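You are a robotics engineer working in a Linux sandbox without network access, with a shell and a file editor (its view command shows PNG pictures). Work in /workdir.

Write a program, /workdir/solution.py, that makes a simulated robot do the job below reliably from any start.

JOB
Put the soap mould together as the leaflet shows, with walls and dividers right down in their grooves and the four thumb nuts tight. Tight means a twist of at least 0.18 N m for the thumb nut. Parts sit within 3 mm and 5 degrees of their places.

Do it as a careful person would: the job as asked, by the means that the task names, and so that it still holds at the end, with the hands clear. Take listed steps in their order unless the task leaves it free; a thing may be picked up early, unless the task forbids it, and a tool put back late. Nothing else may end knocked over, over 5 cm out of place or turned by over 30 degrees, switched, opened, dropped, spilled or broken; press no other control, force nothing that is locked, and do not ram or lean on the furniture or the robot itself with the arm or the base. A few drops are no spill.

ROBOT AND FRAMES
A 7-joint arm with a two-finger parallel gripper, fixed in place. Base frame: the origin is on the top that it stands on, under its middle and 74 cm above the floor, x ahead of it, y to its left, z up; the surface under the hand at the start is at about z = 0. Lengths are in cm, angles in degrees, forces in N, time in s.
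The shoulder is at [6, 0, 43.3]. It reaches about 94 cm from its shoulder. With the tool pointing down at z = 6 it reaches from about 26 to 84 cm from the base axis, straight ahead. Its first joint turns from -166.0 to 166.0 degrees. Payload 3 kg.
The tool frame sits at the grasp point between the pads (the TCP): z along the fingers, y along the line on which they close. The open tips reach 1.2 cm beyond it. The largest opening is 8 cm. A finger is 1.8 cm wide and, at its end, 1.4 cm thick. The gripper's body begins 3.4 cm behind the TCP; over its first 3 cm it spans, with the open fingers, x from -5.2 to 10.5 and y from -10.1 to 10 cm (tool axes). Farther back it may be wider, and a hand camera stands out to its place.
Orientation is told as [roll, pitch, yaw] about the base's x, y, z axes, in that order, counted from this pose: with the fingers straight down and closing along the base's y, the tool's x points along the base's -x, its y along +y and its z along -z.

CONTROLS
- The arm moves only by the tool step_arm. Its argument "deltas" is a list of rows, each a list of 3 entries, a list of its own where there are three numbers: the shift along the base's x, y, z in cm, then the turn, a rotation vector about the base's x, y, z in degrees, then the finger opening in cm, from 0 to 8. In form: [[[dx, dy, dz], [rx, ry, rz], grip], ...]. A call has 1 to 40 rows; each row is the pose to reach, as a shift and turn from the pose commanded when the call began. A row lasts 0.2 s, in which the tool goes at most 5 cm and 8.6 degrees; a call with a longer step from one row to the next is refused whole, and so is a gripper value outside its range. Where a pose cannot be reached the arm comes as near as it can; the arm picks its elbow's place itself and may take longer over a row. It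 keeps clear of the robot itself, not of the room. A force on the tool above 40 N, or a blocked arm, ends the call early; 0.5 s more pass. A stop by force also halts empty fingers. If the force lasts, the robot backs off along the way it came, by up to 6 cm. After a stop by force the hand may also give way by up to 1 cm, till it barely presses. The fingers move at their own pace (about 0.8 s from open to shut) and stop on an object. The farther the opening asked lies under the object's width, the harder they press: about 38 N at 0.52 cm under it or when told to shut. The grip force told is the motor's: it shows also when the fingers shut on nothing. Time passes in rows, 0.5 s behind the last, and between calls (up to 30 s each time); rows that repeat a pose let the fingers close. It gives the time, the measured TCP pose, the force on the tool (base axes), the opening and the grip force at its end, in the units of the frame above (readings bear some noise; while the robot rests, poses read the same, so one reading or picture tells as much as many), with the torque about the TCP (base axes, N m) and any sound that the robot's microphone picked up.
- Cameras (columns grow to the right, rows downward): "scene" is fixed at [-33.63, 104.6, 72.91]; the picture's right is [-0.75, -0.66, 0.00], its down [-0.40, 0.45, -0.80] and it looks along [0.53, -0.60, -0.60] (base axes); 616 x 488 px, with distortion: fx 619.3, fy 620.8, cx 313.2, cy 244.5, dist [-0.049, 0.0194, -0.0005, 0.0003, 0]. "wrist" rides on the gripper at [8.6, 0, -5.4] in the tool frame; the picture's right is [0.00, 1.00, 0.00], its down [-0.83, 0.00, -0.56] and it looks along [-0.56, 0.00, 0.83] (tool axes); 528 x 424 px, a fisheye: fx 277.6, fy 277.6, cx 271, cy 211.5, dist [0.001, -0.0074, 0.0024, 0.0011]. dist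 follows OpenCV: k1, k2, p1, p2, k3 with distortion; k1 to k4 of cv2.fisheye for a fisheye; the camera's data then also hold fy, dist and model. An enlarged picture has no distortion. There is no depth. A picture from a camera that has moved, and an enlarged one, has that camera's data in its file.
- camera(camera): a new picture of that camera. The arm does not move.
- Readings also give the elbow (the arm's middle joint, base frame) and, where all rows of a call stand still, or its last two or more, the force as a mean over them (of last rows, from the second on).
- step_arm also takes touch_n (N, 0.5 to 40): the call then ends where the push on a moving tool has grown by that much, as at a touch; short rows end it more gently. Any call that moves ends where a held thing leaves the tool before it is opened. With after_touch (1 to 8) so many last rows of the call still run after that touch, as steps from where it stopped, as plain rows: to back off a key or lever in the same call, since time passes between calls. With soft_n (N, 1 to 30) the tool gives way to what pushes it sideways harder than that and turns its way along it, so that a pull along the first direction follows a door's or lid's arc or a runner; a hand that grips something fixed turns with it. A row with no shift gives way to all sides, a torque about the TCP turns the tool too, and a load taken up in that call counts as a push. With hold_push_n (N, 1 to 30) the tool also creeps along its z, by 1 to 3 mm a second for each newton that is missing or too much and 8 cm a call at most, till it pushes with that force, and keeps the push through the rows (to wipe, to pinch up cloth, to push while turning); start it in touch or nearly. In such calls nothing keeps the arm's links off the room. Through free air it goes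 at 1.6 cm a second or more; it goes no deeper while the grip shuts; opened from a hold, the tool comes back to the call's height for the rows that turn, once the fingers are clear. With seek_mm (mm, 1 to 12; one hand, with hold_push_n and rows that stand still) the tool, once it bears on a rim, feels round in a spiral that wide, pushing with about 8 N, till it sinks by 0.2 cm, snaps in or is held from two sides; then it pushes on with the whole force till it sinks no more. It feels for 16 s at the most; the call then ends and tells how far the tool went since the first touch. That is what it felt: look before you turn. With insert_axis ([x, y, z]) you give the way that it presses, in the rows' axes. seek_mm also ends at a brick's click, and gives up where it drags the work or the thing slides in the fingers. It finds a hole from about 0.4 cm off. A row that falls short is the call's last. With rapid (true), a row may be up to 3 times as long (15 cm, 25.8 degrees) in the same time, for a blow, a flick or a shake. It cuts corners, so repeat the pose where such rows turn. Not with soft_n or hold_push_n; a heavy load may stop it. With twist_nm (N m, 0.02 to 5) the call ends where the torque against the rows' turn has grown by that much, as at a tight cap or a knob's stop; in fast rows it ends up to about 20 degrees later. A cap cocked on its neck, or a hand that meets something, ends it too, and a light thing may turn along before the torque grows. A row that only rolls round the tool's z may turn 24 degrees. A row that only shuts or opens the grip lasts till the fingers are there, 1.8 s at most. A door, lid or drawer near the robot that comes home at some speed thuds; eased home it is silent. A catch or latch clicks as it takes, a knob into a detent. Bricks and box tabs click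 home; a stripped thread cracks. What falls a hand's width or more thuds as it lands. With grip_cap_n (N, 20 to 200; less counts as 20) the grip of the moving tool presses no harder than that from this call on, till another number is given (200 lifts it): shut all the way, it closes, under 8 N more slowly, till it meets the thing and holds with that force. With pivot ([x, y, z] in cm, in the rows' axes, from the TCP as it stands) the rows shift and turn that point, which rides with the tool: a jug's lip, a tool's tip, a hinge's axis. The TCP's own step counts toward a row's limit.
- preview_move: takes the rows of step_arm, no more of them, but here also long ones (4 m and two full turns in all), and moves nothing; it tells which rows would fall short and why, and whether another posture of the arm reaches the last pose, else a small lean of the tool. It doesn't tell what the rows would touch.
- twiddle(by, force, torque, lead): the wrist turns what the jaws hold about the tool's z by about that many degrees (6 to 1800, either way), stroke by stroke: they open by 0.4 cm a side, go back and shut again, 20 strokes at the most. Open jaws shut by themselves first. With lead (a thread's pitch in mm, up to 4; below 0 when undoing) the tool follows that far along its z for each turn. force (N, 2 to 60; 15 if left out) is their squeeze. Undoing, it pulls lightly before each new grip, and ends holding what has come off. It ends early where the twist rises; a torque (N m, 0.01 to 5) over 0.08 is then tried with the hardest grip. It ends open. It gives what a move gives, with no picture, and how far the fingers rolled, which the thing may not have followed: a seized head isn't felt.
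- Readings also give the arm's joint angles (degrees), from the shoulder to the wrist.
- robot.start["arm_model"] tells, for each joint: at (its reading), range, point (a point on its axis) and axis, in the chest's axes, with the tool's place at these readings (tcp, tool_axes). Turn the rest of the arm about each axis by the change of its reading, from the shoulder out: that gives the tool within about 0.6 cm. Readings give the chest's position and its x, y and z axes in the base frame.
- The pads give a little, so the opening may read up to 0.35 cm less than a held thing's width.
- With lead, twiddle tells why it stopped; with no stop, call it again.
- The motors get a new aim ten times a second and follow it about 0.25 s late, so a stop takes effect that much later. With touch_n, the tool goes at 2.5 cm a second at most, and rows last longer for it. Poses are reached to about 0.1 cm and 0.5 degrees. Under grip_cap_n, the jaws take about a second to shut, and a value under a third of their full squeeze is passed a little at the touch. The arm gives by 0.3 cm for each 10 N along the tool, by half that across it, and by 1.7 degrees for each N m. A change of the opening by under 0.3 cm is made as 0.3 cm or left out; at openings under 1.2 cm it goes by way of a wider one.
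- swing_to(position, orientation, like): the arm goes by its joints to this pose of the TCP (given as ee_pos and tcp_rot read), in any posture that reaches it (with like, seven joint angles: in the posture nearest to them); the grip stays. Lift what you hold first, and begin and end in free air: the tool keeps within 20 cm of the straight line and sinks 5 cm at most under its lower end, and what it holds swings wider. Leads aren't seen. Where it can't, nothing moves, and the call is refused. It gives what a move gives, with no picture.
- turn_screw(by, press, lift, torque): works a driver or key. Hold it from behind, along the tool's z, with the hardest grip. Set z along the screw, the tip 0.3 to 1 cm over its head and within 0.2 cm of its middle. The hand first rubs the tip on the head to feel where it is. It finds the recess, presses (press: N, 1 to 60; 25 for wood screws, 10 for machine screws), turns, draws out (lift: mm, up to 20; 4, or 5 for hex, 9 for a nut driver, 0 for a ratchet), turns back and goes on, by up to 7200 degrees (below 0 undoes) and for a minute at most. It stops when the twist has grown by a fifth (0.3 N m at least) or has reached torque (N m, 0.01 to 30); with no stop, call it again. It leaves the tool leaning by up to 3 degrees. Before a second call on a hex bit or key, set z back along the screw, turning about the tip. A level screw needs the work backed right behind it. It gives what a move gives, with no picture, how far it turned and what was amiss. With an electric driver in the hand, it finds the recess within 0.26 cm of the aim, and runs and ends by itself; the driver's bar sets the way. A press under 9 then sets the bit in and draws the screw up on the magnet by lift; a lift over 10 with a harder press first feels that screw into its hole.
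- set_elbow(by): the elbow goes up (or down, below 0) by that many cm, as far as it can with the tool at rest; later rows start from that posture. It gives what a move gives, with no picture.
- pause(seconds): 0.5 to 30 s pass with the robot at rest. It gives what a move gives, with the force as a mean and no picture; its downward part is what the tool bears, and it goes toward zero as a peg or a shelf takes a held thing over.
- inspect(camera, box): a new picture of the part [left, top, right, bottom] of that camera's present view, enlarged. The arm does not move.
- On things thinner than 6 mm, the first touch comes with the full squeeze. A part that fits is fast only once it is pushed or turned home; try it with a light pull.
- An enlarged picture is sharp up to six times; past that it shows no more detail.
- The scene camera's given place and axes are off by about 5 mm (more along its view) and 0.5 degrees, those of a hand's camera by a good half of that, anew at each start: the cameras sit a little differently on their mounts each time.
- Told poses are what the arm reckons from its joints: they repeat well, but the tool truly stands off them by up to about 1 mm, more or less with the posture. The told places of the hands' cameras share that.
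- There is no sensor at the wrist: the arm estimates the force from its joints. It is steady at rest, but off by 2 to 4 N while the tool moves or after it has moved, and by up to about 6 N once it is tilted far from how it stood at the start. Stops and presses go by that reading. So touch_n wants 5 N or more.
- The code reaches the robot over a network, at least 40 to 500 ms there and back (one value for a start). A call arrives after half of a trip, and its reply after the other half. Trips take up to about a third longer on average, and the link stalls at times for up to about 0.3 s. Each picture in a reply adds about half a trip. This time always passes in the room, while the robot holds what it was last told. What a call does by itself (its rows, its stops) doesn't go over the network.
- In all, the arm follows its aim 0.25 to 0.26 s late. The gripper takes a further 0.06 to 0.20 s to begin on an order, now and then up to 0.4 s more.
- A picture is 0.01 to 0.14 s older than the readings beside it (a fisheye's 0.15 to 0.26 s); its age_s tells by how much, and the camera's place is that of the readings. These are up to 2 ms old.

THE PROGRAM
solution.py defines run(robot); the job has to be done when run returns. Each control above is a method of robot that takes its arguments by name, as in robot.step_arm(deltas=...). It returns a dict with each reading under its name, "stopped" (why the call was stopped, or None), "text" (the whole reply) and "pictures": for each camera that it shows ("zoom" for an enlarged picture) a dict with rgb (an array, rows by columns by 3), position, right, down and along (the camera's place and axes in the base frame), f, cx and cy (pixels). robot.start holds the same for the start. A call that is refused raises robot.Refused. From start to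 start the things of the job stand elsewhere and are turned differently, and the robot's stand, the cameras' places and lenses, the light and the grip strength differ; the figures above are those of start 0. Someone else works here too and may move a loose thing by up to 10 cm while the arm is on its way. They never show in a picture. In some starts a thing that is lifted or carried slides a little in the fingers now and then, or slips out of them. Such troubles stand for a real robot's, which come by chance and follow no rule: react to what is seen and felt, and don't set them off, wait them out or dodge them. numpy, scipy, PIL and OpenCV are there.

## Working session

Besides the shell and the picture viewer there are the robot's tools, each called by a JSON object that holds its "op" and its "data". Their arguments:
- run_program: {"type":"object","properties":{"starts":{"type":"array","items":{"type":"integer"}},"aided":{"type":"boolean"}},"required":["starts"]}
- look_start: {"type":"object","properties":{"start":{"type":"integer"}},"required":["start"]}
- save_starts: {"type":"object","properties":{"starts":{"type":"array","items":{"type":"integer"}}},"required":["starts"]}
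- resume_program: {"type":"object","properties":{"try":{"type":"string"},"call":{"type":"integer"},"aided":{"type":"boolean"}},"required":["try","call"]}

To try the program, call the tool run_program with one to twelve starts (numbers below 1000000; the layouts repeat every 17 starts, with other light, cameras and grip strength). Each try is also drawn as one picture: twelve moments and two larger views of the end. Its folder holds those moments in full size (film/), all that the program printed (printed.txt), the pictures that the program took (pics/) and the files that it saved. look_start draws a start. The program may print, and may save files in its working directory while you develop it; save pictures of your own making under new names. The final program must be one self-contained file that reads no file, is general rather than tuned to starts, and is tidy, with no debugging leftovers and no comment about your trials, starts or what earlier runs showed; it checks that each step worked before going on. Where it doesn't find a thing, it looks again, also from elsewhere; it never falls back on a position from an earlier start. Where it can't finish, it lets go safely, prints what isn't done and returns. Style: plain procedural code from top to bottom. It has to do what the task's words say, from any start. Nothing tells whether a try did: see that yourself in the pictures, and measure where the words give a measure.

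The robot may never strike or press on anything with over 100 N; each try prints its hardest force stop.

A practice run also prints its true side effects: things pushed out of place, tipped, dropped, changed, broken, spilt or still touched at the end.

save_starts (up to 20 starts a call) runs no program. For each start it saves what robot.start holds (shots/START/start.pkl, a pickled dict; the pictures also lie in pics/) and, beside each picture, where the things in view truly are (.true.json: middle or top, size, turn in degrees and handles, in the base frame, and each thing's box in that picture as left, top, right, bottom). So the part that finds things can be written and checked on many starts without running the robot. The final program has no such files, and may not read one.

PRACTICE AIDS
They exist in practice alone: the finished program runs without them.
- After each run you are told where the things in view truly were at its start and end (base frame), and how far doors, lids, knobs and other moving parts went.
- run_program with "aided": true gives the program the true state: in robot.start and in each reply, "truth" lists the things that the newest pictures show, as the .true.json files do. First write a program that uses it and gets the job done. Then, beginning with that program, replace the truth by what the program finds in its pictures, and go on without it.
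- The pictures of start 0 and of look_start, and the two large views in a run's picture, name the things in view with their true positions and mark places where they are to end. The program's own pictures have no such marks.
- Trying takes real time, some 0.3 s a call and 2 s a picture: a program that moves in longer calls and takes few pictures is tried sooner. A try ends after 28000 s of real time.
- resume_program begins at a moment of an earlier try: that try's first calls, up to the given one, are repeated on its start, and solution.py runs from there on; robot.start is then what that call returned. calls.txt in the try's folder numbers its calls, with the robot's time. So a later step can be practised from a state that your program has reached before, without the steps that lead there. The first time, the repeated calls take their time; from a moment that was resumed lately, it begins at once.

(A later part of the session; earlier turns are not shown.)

View /workdir/runs/045_start125/film.png

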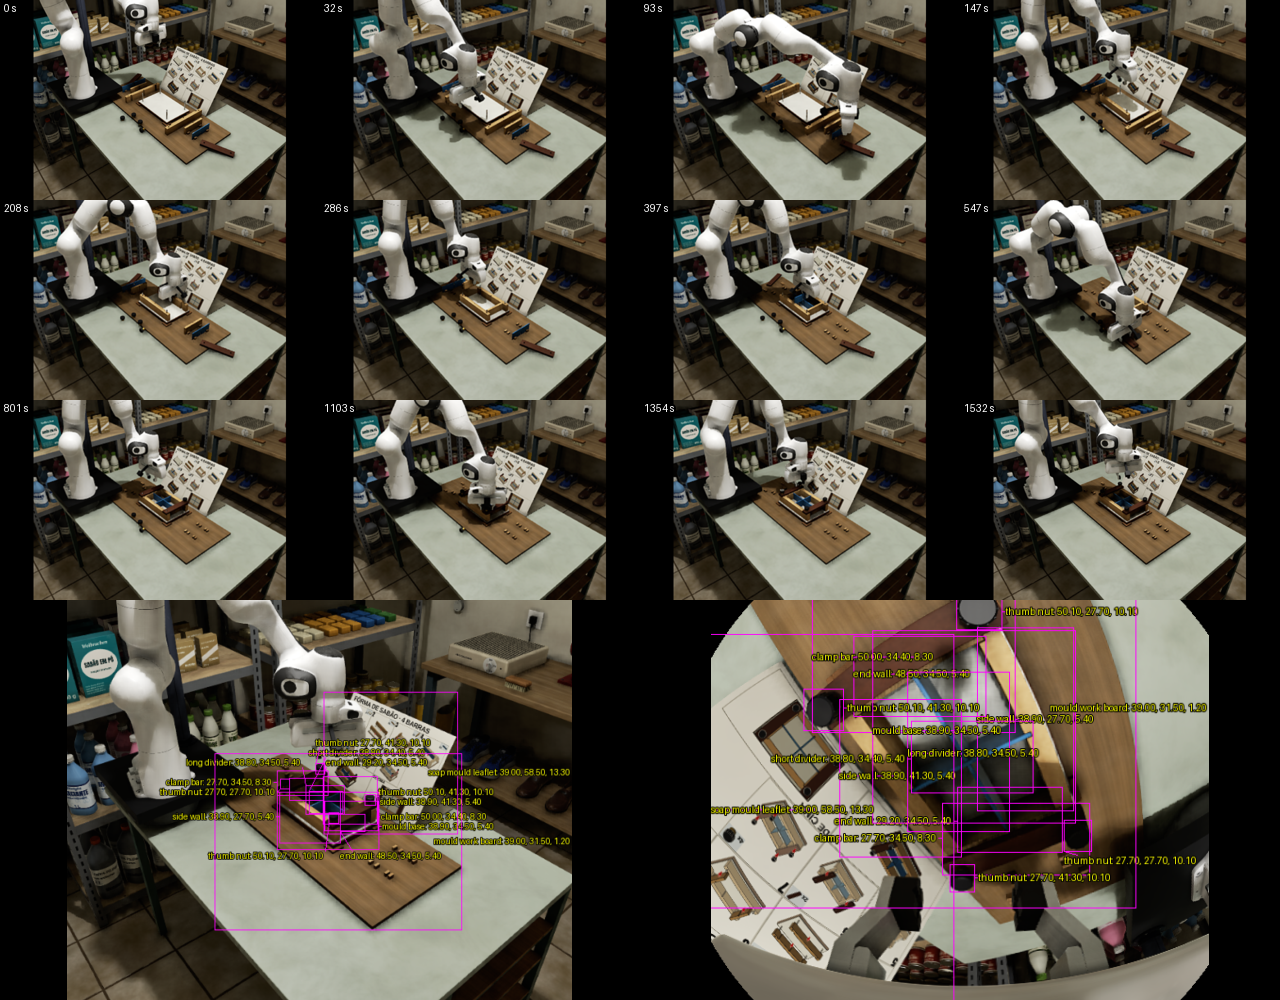

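{"op": "run_program", "data": {"starts": [131,132,133,134,135,142,146,148,149,150,151,152]}}

```text
start 131: the program ran to its end; ended at 1524 s after 523 calls; force stops 0; side effects: none; picture: runs/046_start131/film.png
truly, at the start (base frame, cm): side wall middle [33.5, 55.0, 3.5], turned -180.0 degrees; end wall middle [34.5, 61.0, 3.5], turned -180.0 degrees; clamp bar middle [36.5, 72.5, 1.8], turned -90.0 degrees; side wall middle [33.5, 17.0, 3.5], turned 0.0 degrees; end wall middle [34.5, 11.0, 3.5], turned 0.0 degrees; clamp bar middle [39.6, -8.3, 1.3], turned -123.0 degrees; long divider middle [34.5, 66.5, 3.4], turned 0.0 degrees; short divider middle [34.5, 5.5, 3.4], turned 0.0 degrees; thumb nut middle [13.0, 45.7, 1.2], turned 55.0 degrees; thumb nut middle [9.4, 41.3, 1.2], turned 87.0 degrees; thumb nut middle [9.8, 28.9, 1.2], turned -127.0 degrees; thumb nut middle [15.4, 27.3, 2.4], turned 104.0 degrees; mould base middle [34.5, 36.0, 5.4], turned -90.0 degrees; mould work board middle [31.5, 36.0, 1.2], turned -90.0 degrees; soap mould leaflet middle [59.3, 34.9, 13.3], turned -90.0 degrees
truly, at the end (base frame, cm): side wall middle [27.8, 36.0, 5.4], turned -90.0 degrees; end wall middle [34.7, 45.6, 5.5], turned -180.0 degrees; clamp bar middle [34.6, 47.2, 8.3], turned -90.0 degrees; side wall middle [41.5, 36.0, 5.4], turned 90.0 degrees; end wall middle [34.7, 26.3, 5.4], turned 0.0 degrees; clamp bar middle [34.7, 24.8, 8.3], turned 90.0 degrees; long divider middle [34.7, 36.0, 5.4], turned 90.0 degrees; short divider middle [34.7, 36.0, 5.4], turned 0.0 degrees; thumb nut middle [27.8, 47.2, 10.1], turned -121.0 degrees; thumb nut middle [41.4, 24.8, 10.1], turned -19.0 degrees; thumb nut middle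 [27.8, 24.8, 10.1], turned 140.0 degrees; thumb nut middle [41.4, 47.2, 10.1], turned 67.0 degrees; mould base middle [34.6, 36.0, 5.4], turned -90.0 degrees; mould work board middle [31.6, 36.0, 1.2], turned -90.0 degrees; soap mould leaflet middle [59.3, 34.9, 13.3], turned -90.0 degrees
Trying again: the end wall cannot be brought to its place in this hold.
The mould is put together.

start 132: the program ran to its end; ended at 1520 s after 491 calls; force stops 0; side effects: none; picture: runs/046_start132/film.png
truly, at the start (base frame, cm): side wall middle [33.5, 55.0, 3.5], turned -180.0 degrees; end wall middle [34.5, 61.0, 3.5], turned -180.0 degrees; clamp bar middle [37.0, 76.8, 1.6], turned 109.0 degrees; side wall middle [33.5, 17.0, 3.5], turned 0.0 degrees; end wall middle [34.5, 11.0, 3.5], turned 0.0 degrees; clamp bar middle [35.2, -6.4, 1.5], turned 10.0 degrees; long divider middle [34.5, 66.5, 3.4], turned 0.0 degrees; short divider middle [34.5, 5.5, 3.4], turned 0.0 degrees; thumb nut middle [17.9, 44.0, 2.4], turned -117.0 degrees; thumb nut middle [19.0, 39.5, 2.4], turned -90.0 degrees; thumb nut middle [13.8, 33.9, 1.2], turned -38.0 degrees; thumb nut middle [15.7, 26.8, 2.4], turned -150.0 degrees; mould work board middle [31.5, 36.0, 1.2], turned -90.0 degrees; mould base middle [34.5, 36.0, 5.4], turned -90.0 degrees
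truly, at the end (base frame, cm): side wall middle [27.8, 36.1, 5.4], turned -90.0 degrees; end wall middle [34.7, 45.7, 5.4], turned -180.0 degrees; clamp bar middle [34.5, 47.2, 8.3], turned 90.0 degrees; side wall middle [41.5, 36.1, 5.4], turned 90.0 degrees; end wall middle [34.7, 26.5, 5.5], turned 0.0 degrees; clamp bar middle [34.6, 24.9, 8.3], turned -90.0 degrees; long divider middle [34.7, 36.1, 5.4], turned 90.0 degrees; short divider middle [34.7, 36.1, 5.4], turned 0.0 degrees; thumb nut middle [41.4, 24.8, 10.1], turned 79.0 degrees; thumb nut middle [27.8, 47.2, 10.1], turned 72.0 degrees; thumb nut middle [27.8, 24.8, 10.1], turned 136.0 degrees; thumb nut middle [41.4, 47.2, 10.1], turned -175.0 degrees; mould base middle [34.6, 36.0, 5.4], turned -90.0 degrees; mould work board middle [31.5, 36.0, 1.2], turned -90.0 degrees; soap mould leaflet middle [58.5, 36.0, 13.3], turned -90.0 degrees
The mould is put together.

start 133: the program ran to its end; ended at 1506 s after 579 calls; force stops 0; side effects: none; picture: runs/046_start133/film.png
truly, at the start (base frame, cm): side wall middle [33.5, 55.0, 3.5], turned 180.0 degrees; end wall middle [34.5, 61.0, 3.5], turned 180.0 degrees; clamp bar middle [34.3, 75.8, 1.8], turned -46.0 degrees; side wall middle [33.5, 17.0, 3.5], turned 0.0 degrees; end wall middle [34.5, 11.0, 3.5], turned 0.0 degrees; clamp bar middle [34.3, -3.8, 1.8], turned 43.0 degrees; long divider middle [34.5, 66.5, 3.4], turned 0.0 degrees; short divider middle [34.5, 5.5, 3.4], turned 0.0 degrees; thumb nut middle [9.4, 52.6, 1.2], turned -61.0 degrees; thumb nut middle [14.0, 39.3, 1.2], turned 144.0 degrees; thumb nut middle [13.9, 29.9, 1.2], turned -170.0 degrees; thumb nut middle [17.1, 23.2, 2.4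], turned -59.0 degrees; soap mould leaflet middle [58.5, 36.0, 13.3], turned -90.0 degrees; mould base middle [34.5, 36.0, 5.4], turned -90.0 degrees; mould work board middle [31.5, 36.0, 1.2], turned -90.0 degrees
truly, at the end (base frame, cm): side wall middle [27.7, 35.8, 5.4], turned -90.0 degrees; end wall middle [34.5, 45.5, 5.5], turned -180.0 degrees; clamp bar middle [34.4, 47.2, 8.3], turned -90.0 degrees; side wall middle [41.4, 35.9, 5.4], turned 90.0 degrees; end wall middle [34.6, 26.2, 5.5], turned 0.0 degrees; clamp bar middle [34.5, 24.8, 8.3], turned -90.0 degrees; long divider middle [34.6, 35.8, 5.4], turned 90.0 degrees; short divider middle [34.5, 35.9, 5.4], turned 0.0 degrees; thumb nut middle [27.7, 47.1, 10.1], turned -152.0 degrees; thumb nut middle [41.3, 24.7, 10.1], turned -43.0 degrees; thumb nut middle [41.3, 47.1, 10.1], turned 105.0 degrees; thumb nut middle [27.7, 24.7, 10.1], turned 72.0 degrees; mould base middle [34.5, 35.9, 5.4], turned -90.0 degrees; mould work board middle [31.5, 36.0, 1.2], turned -90.0 degrees; soap mould leaflet middle [58.5, 36.0, 13.3], turned -90.0 degrees
Trying again: the fingers did not get the thumb nut.
The mould is put together.

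start 134: the program ran to its end; ended at 1747 s after 633 calls; force stops 0; side effects: none; picture: runs/046_start134/film.png
truly, at the start (base frame, cm): side wall middle [33.5, 60.0, 3.5], turned 180.0 degrees; end wall middle [34.5, 66.0, 3.5], turned 180.0 degrees; clamp bar middle [28.9, 78.8, 1.8], turned -119.0 degrees; side wall middle [33.5, 22.0, 3.5], turned 0.0 degrees; end wall middle [34.5, 16.0, 3.5], turned 0.0 degrees; clamp bar middle [32.7, -4.4, 1.2], turned -53.0 degrees; long divider middle [34.5, 71.5, 3.4], turned 0.0 degrees; short divider middle [34.5, 10.5, 3.4], turned 0.0 degrees; thumb nut middle [9.5, 51.3, 1.2], turned 61.0 degrees; thumb nut middle [13.6, 45.1, 1.2], turned 117.0 degrees; thumb nut middle [17.5, 37.0, 2.4], turned -98.0 degrees; thumb nut middle [19.0, 30.5, 2.4], turned -90.0 degrees; mould work board middle [31.5, 41.0, 1.2], turned -90.0 degrees; mould base middle [34.5, 41.0, 5.4], turned -90.0 degrees
truly, at the end (base frame, cm): side wall middle [27.6, 40.8, 5.4], turned -90.0 degrees; end wall middle [34.3, 50.4, 5.5], turned -180.0 degrees; clamp bar middle [34.5, 52.1, 8.3], turned 90.0 degrees; side wall middle [41.2, 40.8, 5.4], turned 90.0 degrees; end wall middle [34.4, 31.2, 5.5], turned 0.0 degrees; clamp bar middle [34.5, 29.6, 8.3], turned -90.0 degrees; long divider middle [34.4, 40.8, 5.4], turned 90.0 degrees; short divider middle [34.4, 40.8, 5.4], turned 0.0 degrees; thumb nut middle [41.3, 29.7, 10.1], turned -20.0 degrees; thumb nut middle [27.6, 52.1, 10.1], turned 96.0 degrees; thumb nut middle [27.7, 29.7, 10.1], turned 55.0 degrees; thumb nut middle [41.2, 52.1, 10.1], turned 67.0 degrees; mould base middle [34.5, 40.9, 5.4], turned -90.0 degrees; mould work board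 middle [31.5, 40.9, 1.2], turned -90.0 degrees; soap mould leaflet middle [58.9, 41.1, 13.3], turned -89.0 degrees
Trying again: the side wall cannot be brought to its place in this hold.
Trying again: the clamp bar is not where it was.
The mould is put together.

start 135: the program ran to its end; ended at 1825 s after 653 calls; force stops 0; side effects: none; picture: runs/046_start135/film.png
truly, at the start (base frame, cm): side wall middle [33.5, 60.0, 3.5], turned 180.0 degrees; end wall middle [34.5, 66.0, 3.5], turned 180.0 degrees; clamp bar middle [27.6, 79.5, 1.8], turned -92.0 degrees; side wall middle [33.5, 22.0, 3.5], turned 0.0 degrees; end wall middle [34.5, 16.0, 3.5], turned 0.0 degrees; clamp bar middle [32.0, 1.6, 1.8], turned 60.0 degrees; long divider middle [34.5, 71.5, 3.4], turned 0.0 degrees; short divider middle [34.5, 10.5, 3.4], turned 0.0 degrees; thumb nut middle [11.6, 53.2, 1.2], turned 91.0 degrees; thumb nut middle [11.6, 47.7, 1.2], turned -104.0 degrees; thumb nut middle [9.0, 33.8, 1.2], turned 97.0 degrees; thumb nut middle [11.6, 26.8, 1.2], turned 164.0 degrees; soap mould leaflet middle [58.7, 39.7, 13.3], turned -90.0 degrees; mould base middle [34.5, 41.0, 5.4], turned -90.0 degrees; mould work board middle [31.5, 41.0, 1.2], turned -90.0 degrees
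truly, at the end (base frame, cm): side wall middle [27.7, 40.9, 5.4], turned -90.0 degrees; end wall middle [34.6, 50.5, 5.5], turned -180.0 degrees; clamp bar middle [34.5, 52.2, 8.3], turned 90.0 degrees; side wall middle [41.4, 40.9, 5.4], turned 90.0 degrees; end wall middle [34.7, 31.3, 5.5], turned 0.0 degrees; clamp bar middle [34.6, 29.8, 8.3], turned -90.0 degrees; long divider middle [34.6, 40.9, 5.4], turned 90.0 degrees; short divider middle [34.6, 40.9, 5.4], turned 0.0 degrees; thumb nut middle [27.7, 52.2, 10.1], turned 22.0 degrees; thumb nut middle [41.3, 52.2, 10.1], turned 99.0 degrees; thumb nut middle [41.4, 29.8, 10.1], turned 3.0 degrees; thumb nut middle [27.8, 29.8, 10.1], turned 69.0 degrees; mould base middle [34.5, 41.0, 5.4], turned -90.0 degrees; mould work board middle [31.5, 41.0, 1.2], turned -90.0 degrees; soap mould leaflet middle [58.7, 39.7, 13.3], turned -90.0 degrees
Trying again: the fingers met something on the way to the clamp bar.
The mould is put together.

start 142: the program ran to its end; ended at 1441 s after 558 calls; force stops 0; side effects: none; picture: runs/046_start142/film.png
truly, at the start (base frame, cm): side wall middle [20.0, 33.5, 3.5], turned -90.0 degrees; end wall middle [14.0, 34.5, 3.5], turned -90.0 degrees; clamp bar middle [0.2, 40.2, 1.8], turned 28.0 degrees; side wall middle [58.0, 33.5, 3.5], turned 90.0 degrees; end wall middle [64.0, 34.5, 3.5], turned 90.0 degrees; clamp bar middle [82.0, 33.1, 1.5], turned -65.0 degrees; long divider middle [8.5, 34.5, 3.4], turned 90.0 degrees; short divider middle [69.5, 34.5, 3.4], turned 90.0 degrees; thumb nut middle [31.8, 10.4, 1.2], turned -114.0 degrees; thumb nut middle [34.8, 16.1, 2.4], turned -14.0 degrees; thumb nut middle [42.4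, 15.2, 2.4], turned 111.0 degrees; thumb nut middle [46.9, 13.2, 1.3], turned 1.0 degrees; soap mould leaflet middle [39.0, 58.5, 13.3], turned 0.0 degrees; mould base middle [39.0, 34.5, 5.4], turned 0.0 degrees; mould work board middle [39.0, 31.5, 1.2], turned 0.0 degrees
truly, at the end (base frame, cm): side wall middle [38.9, 27.7, 5.4], turned 0.0 degrees; end wall middle [29.2, 34.5, 5.4], turned -90.0 degrees; clamp bar middle [27.7, 34.5, 8.3], turned 0.0 degrees; side wall middle [38.9, 41.3, 5.4], turned -180.0 degrees; end wall middle [48.5, 34.6, 5.4], turned 90.0 degrees; clamp bar middle [50.1, 34.6, 8.3], turned 0.0 degrees; long divider middle [38.9, 34.6, 5.4], turned 0.0 degrees; short divider middle [38.9, 34.6, 5.4], turned 90.0 degrees; thumb nut middle [50.1, 41.3, 10.1], turned 59.0 degrees; thumb nut middle [27.8, 27.7, 10.1], turned 126.0 degrees; thumb nut middle [50.2, 27.7, 10.1], turned -96.0 degrees; thumb nut middle [27.7, 41.3, 10.1], turned 12.0 degrees; mould base middle [38.9, 34.5, 5.4], turned 0.0 degrees; mould work board middle [39.0, 31.5, 1.2], turned 0.0 degrees; soap mould leaflet middle [39.0, 58.5, 13.3], turned 0.0 degrees
The mould is put together.

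start 146: the program ran to its end; ended at 1624 s after 603 calls; force stops 0; side effects: none; picture: runs/046_start146/film.png
truly, at the start (base frame, cm): side wall middle [33.5, 55.0, 3.5], turned 180.0 degrees; end wall middle [34.5, 61.0, 3.5], turned 180.0 degrees; clamp bar middle [34.0, 75.3, 1.8], turned -106.0 degrees; side wall middle [33.5, 17.0, 3.5], turned 0.0 degrees; end wall middle [34.5, 11.0, 3.5], turned 0.0 degrees; clamp bar middle [33.2, -6.5, 1.5], turned -16.0 degrees; long divider middle [34.5, 66.5, 3.4], turned 0.0 degrees; short divider middle [34.5, 5.5, 3.4], turned 0.0 degrees; thumb nut middle [11.0, 44.9, 1.2], turned 6.0 degrees; thumb nut middle [15.9, 37.1, 2.4], turned -89.0 degrees; thumb nut middle [10.6, 34.3, 1.2], turned -114.0 degrees; thumb nut middle [13.7, 28.4, 1.2], turned 89.0 degrees; soap mould leaflet middle [58.5, 36.0, 13.3], turned -90.0 degrees; mould base middle [34.5, 36.0, 5.4], turned -90.0 degrees; mould work board middle [31.5, 36.0, 1.2], turned -90.0 degrees
truly, at the end (base frame, cm): side wall middle [27.7, 35.9, 5.4], turned -90.0 degrees; end wall middle [34.6, 45.4, 5.5], turned 180.0 degrees; clamp bar middle [34.5, 47.1, 8.3], turned 90.0 degrees; side wall middle [41.4, 35.8, 5.4], turned 90.0 degrees; end wall middle [34.5, 26.2, 5.4], turned 0.0 degrees; clamp bar middle [34.5, 24.7, 8.3], turned -90.0 degrees; long divider middle [34.6, 35.8, 5.4], turned 90.0 degrees; short divider middle [34.6, 35.8, 5.4], turned 0.0 degrees; thumb nut middle [41.3, 24.7, 10.1], turned -94.0 degrees; thumb nut middle [27.7, 24.7, 10.1], turned 28.0 degrees; thumb nut middle [27.7, 47.1, 10.1], turned 173.0 degrees; thumb nut middle [41.3, 47.1, 10.1], turned 165.0 degrees; mould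 base middle [34.5, 35.9, 5.4], turned -90.0 degrees; mould work board middle [31.5, 36.0, 1.2], turned -90.0 degrees; soap mould leaflet middle [58.5, 36.0, 13.3], turned -90.0 degrees
The mould is put together.

start 148: the program ran to its end; ended at 1466 s after 504 calls; force stops 0; side effects: none; picture: runs/046_start148/film.png
truly, at the start (base frame, cm): side wall middle [33.5, 55.0, 3.5], turned 180.0 degrees; end wall middle [34.5, 61.0, 3.5], turned 180.0 degrees; clamp bar middle [36.5, 72.5, 1.8], turned -90.0 degrees; side wall middle [33.5, 17.0, 3.5], turned 0.0 degrees; end wall middle [34.5, 11.0, 3.5], turned 0.0 degrees; clamp bar middle [39.6, -8.3, 1.3], turned -123.0 degrees; long divider middle [34.5, 66.5, 3.4], turned 0.0 degrees; short divider middle [34.5, 5.5, 3.4], turned 0.0 degrees; thumb nut middle [13.0, 45.7, 1.2], turned 55.0 degrees; thumb nut middle [9.4, 41.3, 1.2], turned 87.0 degrees; thumb nut middle [9.8, 28.9, 1.2], turned -127.0 degrees; thumb nut middle [15.4, 27.3, 2.4], turned 104.0 degrees; mould base middle [34.5, 36.0, 5.4], turned -90.0 degrees; mould work board middle [31.5, 36.0, 1.2], turned -90.0 degrees; soap mould leaflet middle [59.3, 34.9, 13.3], turned -90.0 degrees
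truly, at the end (base frame, cm): side wall middle [27.6, 36.0, 5.4], turned -90.0 degrees; end wall middle [34.5, 45.6, 5.5], turned 180.0 degrees; clamp bar middle [34.4, 47.2, 8.3], turned -90.0 degrees; side wall middle [41.3, 35.9, 5.4], turned 90.0 degrees; end wall middle [34.4, 26.3, 5.4], turned 0.0 degrees; clamp bar middle [34.5, 24.8, 8.3], turned 90.0 degrees; long divider middle [34.5, 36.0, 5.4], turned 90.0 degrees; short divider middle [34.4, 36.0, 5.4], turned 0.0 degrees; thumb nut middle [27.7, 47.2, 10.1], turned -106.0 degrees; thumb nut middle [41.3, 24.8, 10.1], turned -21.0 degrees; thumb nut middle [27.7, 24.8, 10.1], turned 139.0 degrees; thumb nut middle [41.3, 47.2, 10.1], turned 63.0 degrees; mould base middle [34.5, 36.0, 5.4], turned -90.0 degrees; mould work board middle [31.5, 36.0, 1.2], turned -90.0 degrees; soap mould leaflet middle [59.3, 34.9, 13.3], turned -90.0 degrees
The mould is put together.

start 149: the program ran to its end; ended at 1583 s after 556 calls; force stops 0; side effects: none; picture: runs/046_start149/film.png
truly, at the start (base frame, cm): side wall middle [33.5, 55.0, 3.5], turned -180.0 degrees; end wall middle [34.5, 61.0, 3.5], turned -180.0 degrees; clamp bar middle [37.0, 76.8, 1.6], turned 109.0 degrees; side wall middle [33.5, 17.0, 3.5], turned 0.0 degrees; end wall middle [34.5, 11.0, 3.5], turned 0.0 degrees; clamp bar middle [35.2, -6.4, 1.5], turned 10.0 degrees; long divider middle [34.5, 66.5, 3.4], turned 0.0 degrees; short divider middle [34.5, 5.5, 3.4], turned 0.0 degrees; thumb nut middle [17.9, 44.0, 2.4], turned -117.0 degrees; thumb nut middle [19.0, 39.5, 2.4], turned -90.0 degrees; thumb nut middle [13.8, 33.9, 1.2], turned -38.0 degrees; thumb nut middle [15.7, 26.8, 2.4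], turned -150.0 degrees
truly, at the end (base frame, cm): side wall middle [27.8, 36.1, 5.4], turned -90.0 degrees; end wall middle [34.7, 45.6, 5.5], turned 180.0 degrees; clamp bar middle [34.6, 47.1, 8.3], turned 90.0 degrees; side wall middle [41.4, 36.0, 5.4], turned 90.0 degrees; end wall middle [34.6, 26.4, 5.5], turned 0.0 degrees; clamp bar middle [34.5, 24.8, 8.3], turned -90.0 degrees; long divider middle [34.7, 36.0, 5.4], turned 90.0 degrees; short divider middle [34.7, 36.1, 5.4], turned 0.0 degrees; thumb nut middle [27.7, 24.8, 10.1], turned -85.0 degrees; thumb nut middle [41.3, 47.2, 10.1], turned 70.0 degrees; thumb nut middle [41.3, 24.8, 10.1], turned 117.0 degrees; thumb nut middle [27.7, 47.2, 10.1], turned 90.0 degrees; mould base middle [34.5, 36.0, 5.4], turned -90.0 degrees; mould work board middle [31.5, 36.0, 1.2], turned -90.0 degrees; soap mould leaflet middle [58.5, 36.0, 13.3], turned -90.0 degrees
Trying again: the end wall cannot be brought to its place in this hold.
The mould is put together.

start 150: the program ran to its end; ended at 1511 s after 578 calls; force stops 0; side effects: none; picture: runs/046_start150/film.png
truly, at the start (base frame, cm): side wall middle [33.5, 55.0, 3.5], turned -180.0 degrees; end wall middle [34.5, 61.0, 3.5], turned -180.0 degrees; clamp bar middle [34.3, 75.8, 1.8], turned -46.0 degrees; side wall middle [33.5, 17.0, 3.5], turned 0.0 degrees; end wall middle [34.5, 11.0, 3.5], turned 0.0 degrees; clamp bar middle [34.3, -3.8, 1.8], turned 44.0 degrees; long divider middle [34.5, 66.5, 3.4], turned 0.0 degrees; short divider middle [34.5, 5.5, 3.4], turned 0.0 degrees; thumb nut middle [9.4, 52.6, 1.2], turned -61.0 degrees; thumb nut middle [14.0, 39.3, 1.2], turned 145.0 degrees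; thumb nut middle [13.9, 29.9, 1.2], turned -170.0 degrees; thumb nut middle [17.1, 23.2, 2.4], turned -59.0 degrees; soap mould leaflet middle [58.5, 36.0, 13.3], turned -90.0 degrees; mould base middle [34.5, 36.0, 5.4], turned -90.0 degrees; mould work board middle [31.5, 36.0, 1.2], turned -90.0 degrees
truly, at the end (base frame, cm): side wall middle [27.7, 35.9, 5.4], turned -90.0 degrees; end wall middle [34.6, 45.4, 5.5], turned -180.0 degrees; clamp bar middle [34.4, 47.2, 8.3], turned -90.0 degrees; side wall middle [41.3, 35.9, 5.4], turned 90.0 degrees; end wall middle [34.6, 26.2, 5.4], turned 0.0 degrees; clamp bar middle [34.5, 24.8, 8.3], turned -90.0 degrees; long divider middle [34.6, 35.8, 5.4], turned 90.0 degrees; short divider middle [34.6, 35.9, 5.4], turned 0.0 degrees; thumb nut middle [41.3, 47.1, 10.1], turned -103.0 degrees; thumb nut middle [27.7, 47.1, 10.1], turned -19.0 degrees; thumb nut middle [41.3, 24.7, 10.1], turned 87.0 degrees; thumb nut middle [27.7, 24.7, 10.1], turned -75.0 degrees; mould base middle [34.5, 35.9, 5.4], turned -90.0 degrees; mould work board middle [31.5, 36.0, 1.2], turned -90.0 degrees; soap mould leaflet middle [58.5, 36.0, 13.3], turned -90.0 degrees
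Trying again: the fingers did not get the thumb nut.
The mould is put together.

start 151: the program ran to its end; ended at 1471 s after 545 calls; force stops 0; side effects: none; picture: runs/046_start151/film.png
truly, at the start (base frame, cm): side wall middle [33.5, 60.0, 3.5], turned 180.0 degrees; end wall middle [34.5, 66.0, 3.5], turned 180.0 degrees; clamp bar middle [28.9, 78.8, 1.8], turned -119.0 degrees; side wall middle [33.5, 22.0, 3.5], turned 0.0 degrees; end wall middle [34.5, 16.0, 3.5], turned 0.0 degrees; clamp bar middle [32.7, -4.4, 1.2], turned -53.0 degrees; long divider middle [34.5, 71.5, 3.4], turned 0.0 degrees; short divider middle [34.5, 10.5, 3.4], turned 0.0 degrees; thumb nut middle [9.5, 51.3, 1.2], turned 61.0 degrees; thumb nut middle [13.6, 45.1, 1.2], turned 117.0 degrees; thumb nut middle [17.5, 37.0, 2.4], turned -98.0 degrees; thumb nut middle [19.0, 30.5, 2.4], turned -90.0 degrees; mould base middle [34.5, 41.0, 5.4], turned -90.0 degrees; soap mould leaflet middle [58.9, 41.1, 13.3], turned -89.0 degrees; mould work board middle [31.5, 41.0, 1.2], turned -90.0 degrees
truly, at the end (base frame, cm): side wall middle [27.9, 41.1, 5.4], turned -90.0 degrees; end wall middle [34.7, 50.8, 5.4], turned -180.0 degrees; clamp bar middle [34.6, 52.3, 8.3], turned 90.0 degrees; side wall middle [41.5, 41.1, 5.4], turned 90.0 degrees; end wall middle [34.7, 31.6, 5.5], turned 0.0 degrees; clamp bar middle [34.6, 29.9, 8.3], turned -90.0 degrees; long divider middle [34.8, 41.1, 5.4], turned 90.0 degrees; short divider middle [34.7, 41.2, 5.4], turned 0.0 degrees; thumb nut middle [41.4, 29.8, 10.1], turned -38.0 degrees; thumb nut middle [27.8, 29.9, 10.1], turned 80.0 degrees; thumb nut middle [27.8, 52.3, 10.1], turned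 118.0 degrees; thumb nut middle [41.4, 52.3, 10.1], turned 66.0 degrees; mould base middle [34.6, 41.1, 5.4], turned -90.0 degrees; mould work board middle [31.6, 41.0, 1.2], turned -90.0 degrees; soap mould leaflet middle [58.9, 41.1, 13.3], turned -89.0 degrees
The mould is put together.

start 152: the program ran to its end; ended at 1408 s after 515 calls; force stops 0; side effects: none; picture: runs/046_start152/film.png
truly, at the start (base frame, cm): side wall middle [33.5, 60.0, 3.5], turned -180.0 degrees; end wall middle [34.5, 66.0, 3.5], turned -180.0 degrees; clamp bar middle [27.6, 79.5, 1.8], turned -92.0 degrees; side wall middle [33.5, 22.0, 3.5], turned 0.0 degrees; end wall middle [34.5, 16.0, 3.5], turned 0.0 degrees; clamp bar middle [32.0, 1.6, 1.8], turned 60.0 degrees; long divider middle [34.5, 71.5, 3.4], turned 0.0 degrees; short divider middle [34.5, 10.5, 3.4], turned 0.0 degrees; thumb nut middle [11.6, 53.2, 1.2], turned 92.0 degrees; thumb nut middle [11.6, 47.7, 1.2], turned -103.0 degrees; thumb nut middle [9.0, 33.8, 1.2], turned 97.0 degrees; thumb nut middle [11.6, 26.8, 1.2], turned 164.0 degrees
truly, at the end (base frame, cm): side wall middle [27.6, 41.0, 5.4], turned -90.0 degrees; end wall middle [34.5, 50.6, 5.4], turned 179.0 degrees; clamp bar middle [34.5, 52.2, 8.3], turned -90.0 degrees; side wall middle [41.3, 40.9, 5.4], turned 90.0 degrees; end wall middle [34.4, 31.4, 5.5], turned 0.0 degrees; clamp bar middle [34.4, 29.8, 8.3], turned -90.0 degrees; long divider middle [34.4, 40.9, 5.4], turned 90.0 degrees; short divider middle [34.4, 40.9, 5.4], turned 0.0 degrees; thumb nut middle [27.7, 52.2, 10.1], turned -118.0 degrees; thumb nut middle [27.7, 29.8, 10.1], turned -53.0 degrees; thumb nut middle [41.3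, 29.8, 10.1], turned -4.0 degrees; thumb nut middle [41.3, 52.2, 10.1], turned 78.0 degrees; mould base middle [34.5, 41.0, 5.4], turned -90.0 degrees; mould work board middle [31.4, 41.0, 1.2], turned -90.0 degrees; soap mould leaflet middle [58.7, 39.8, 13.3], turned -90.0 degrees
The mould is put together.
```

```bash
cd /workdir && cmp solution.py dev/final_045.py && echo identical && python3 -m py_compile solution.py && wc -l solution.py && grep -nE "open\(|imread|imwrite|truth|pickle" solution.py | head
```

```text
identical
1917 solution.py
```

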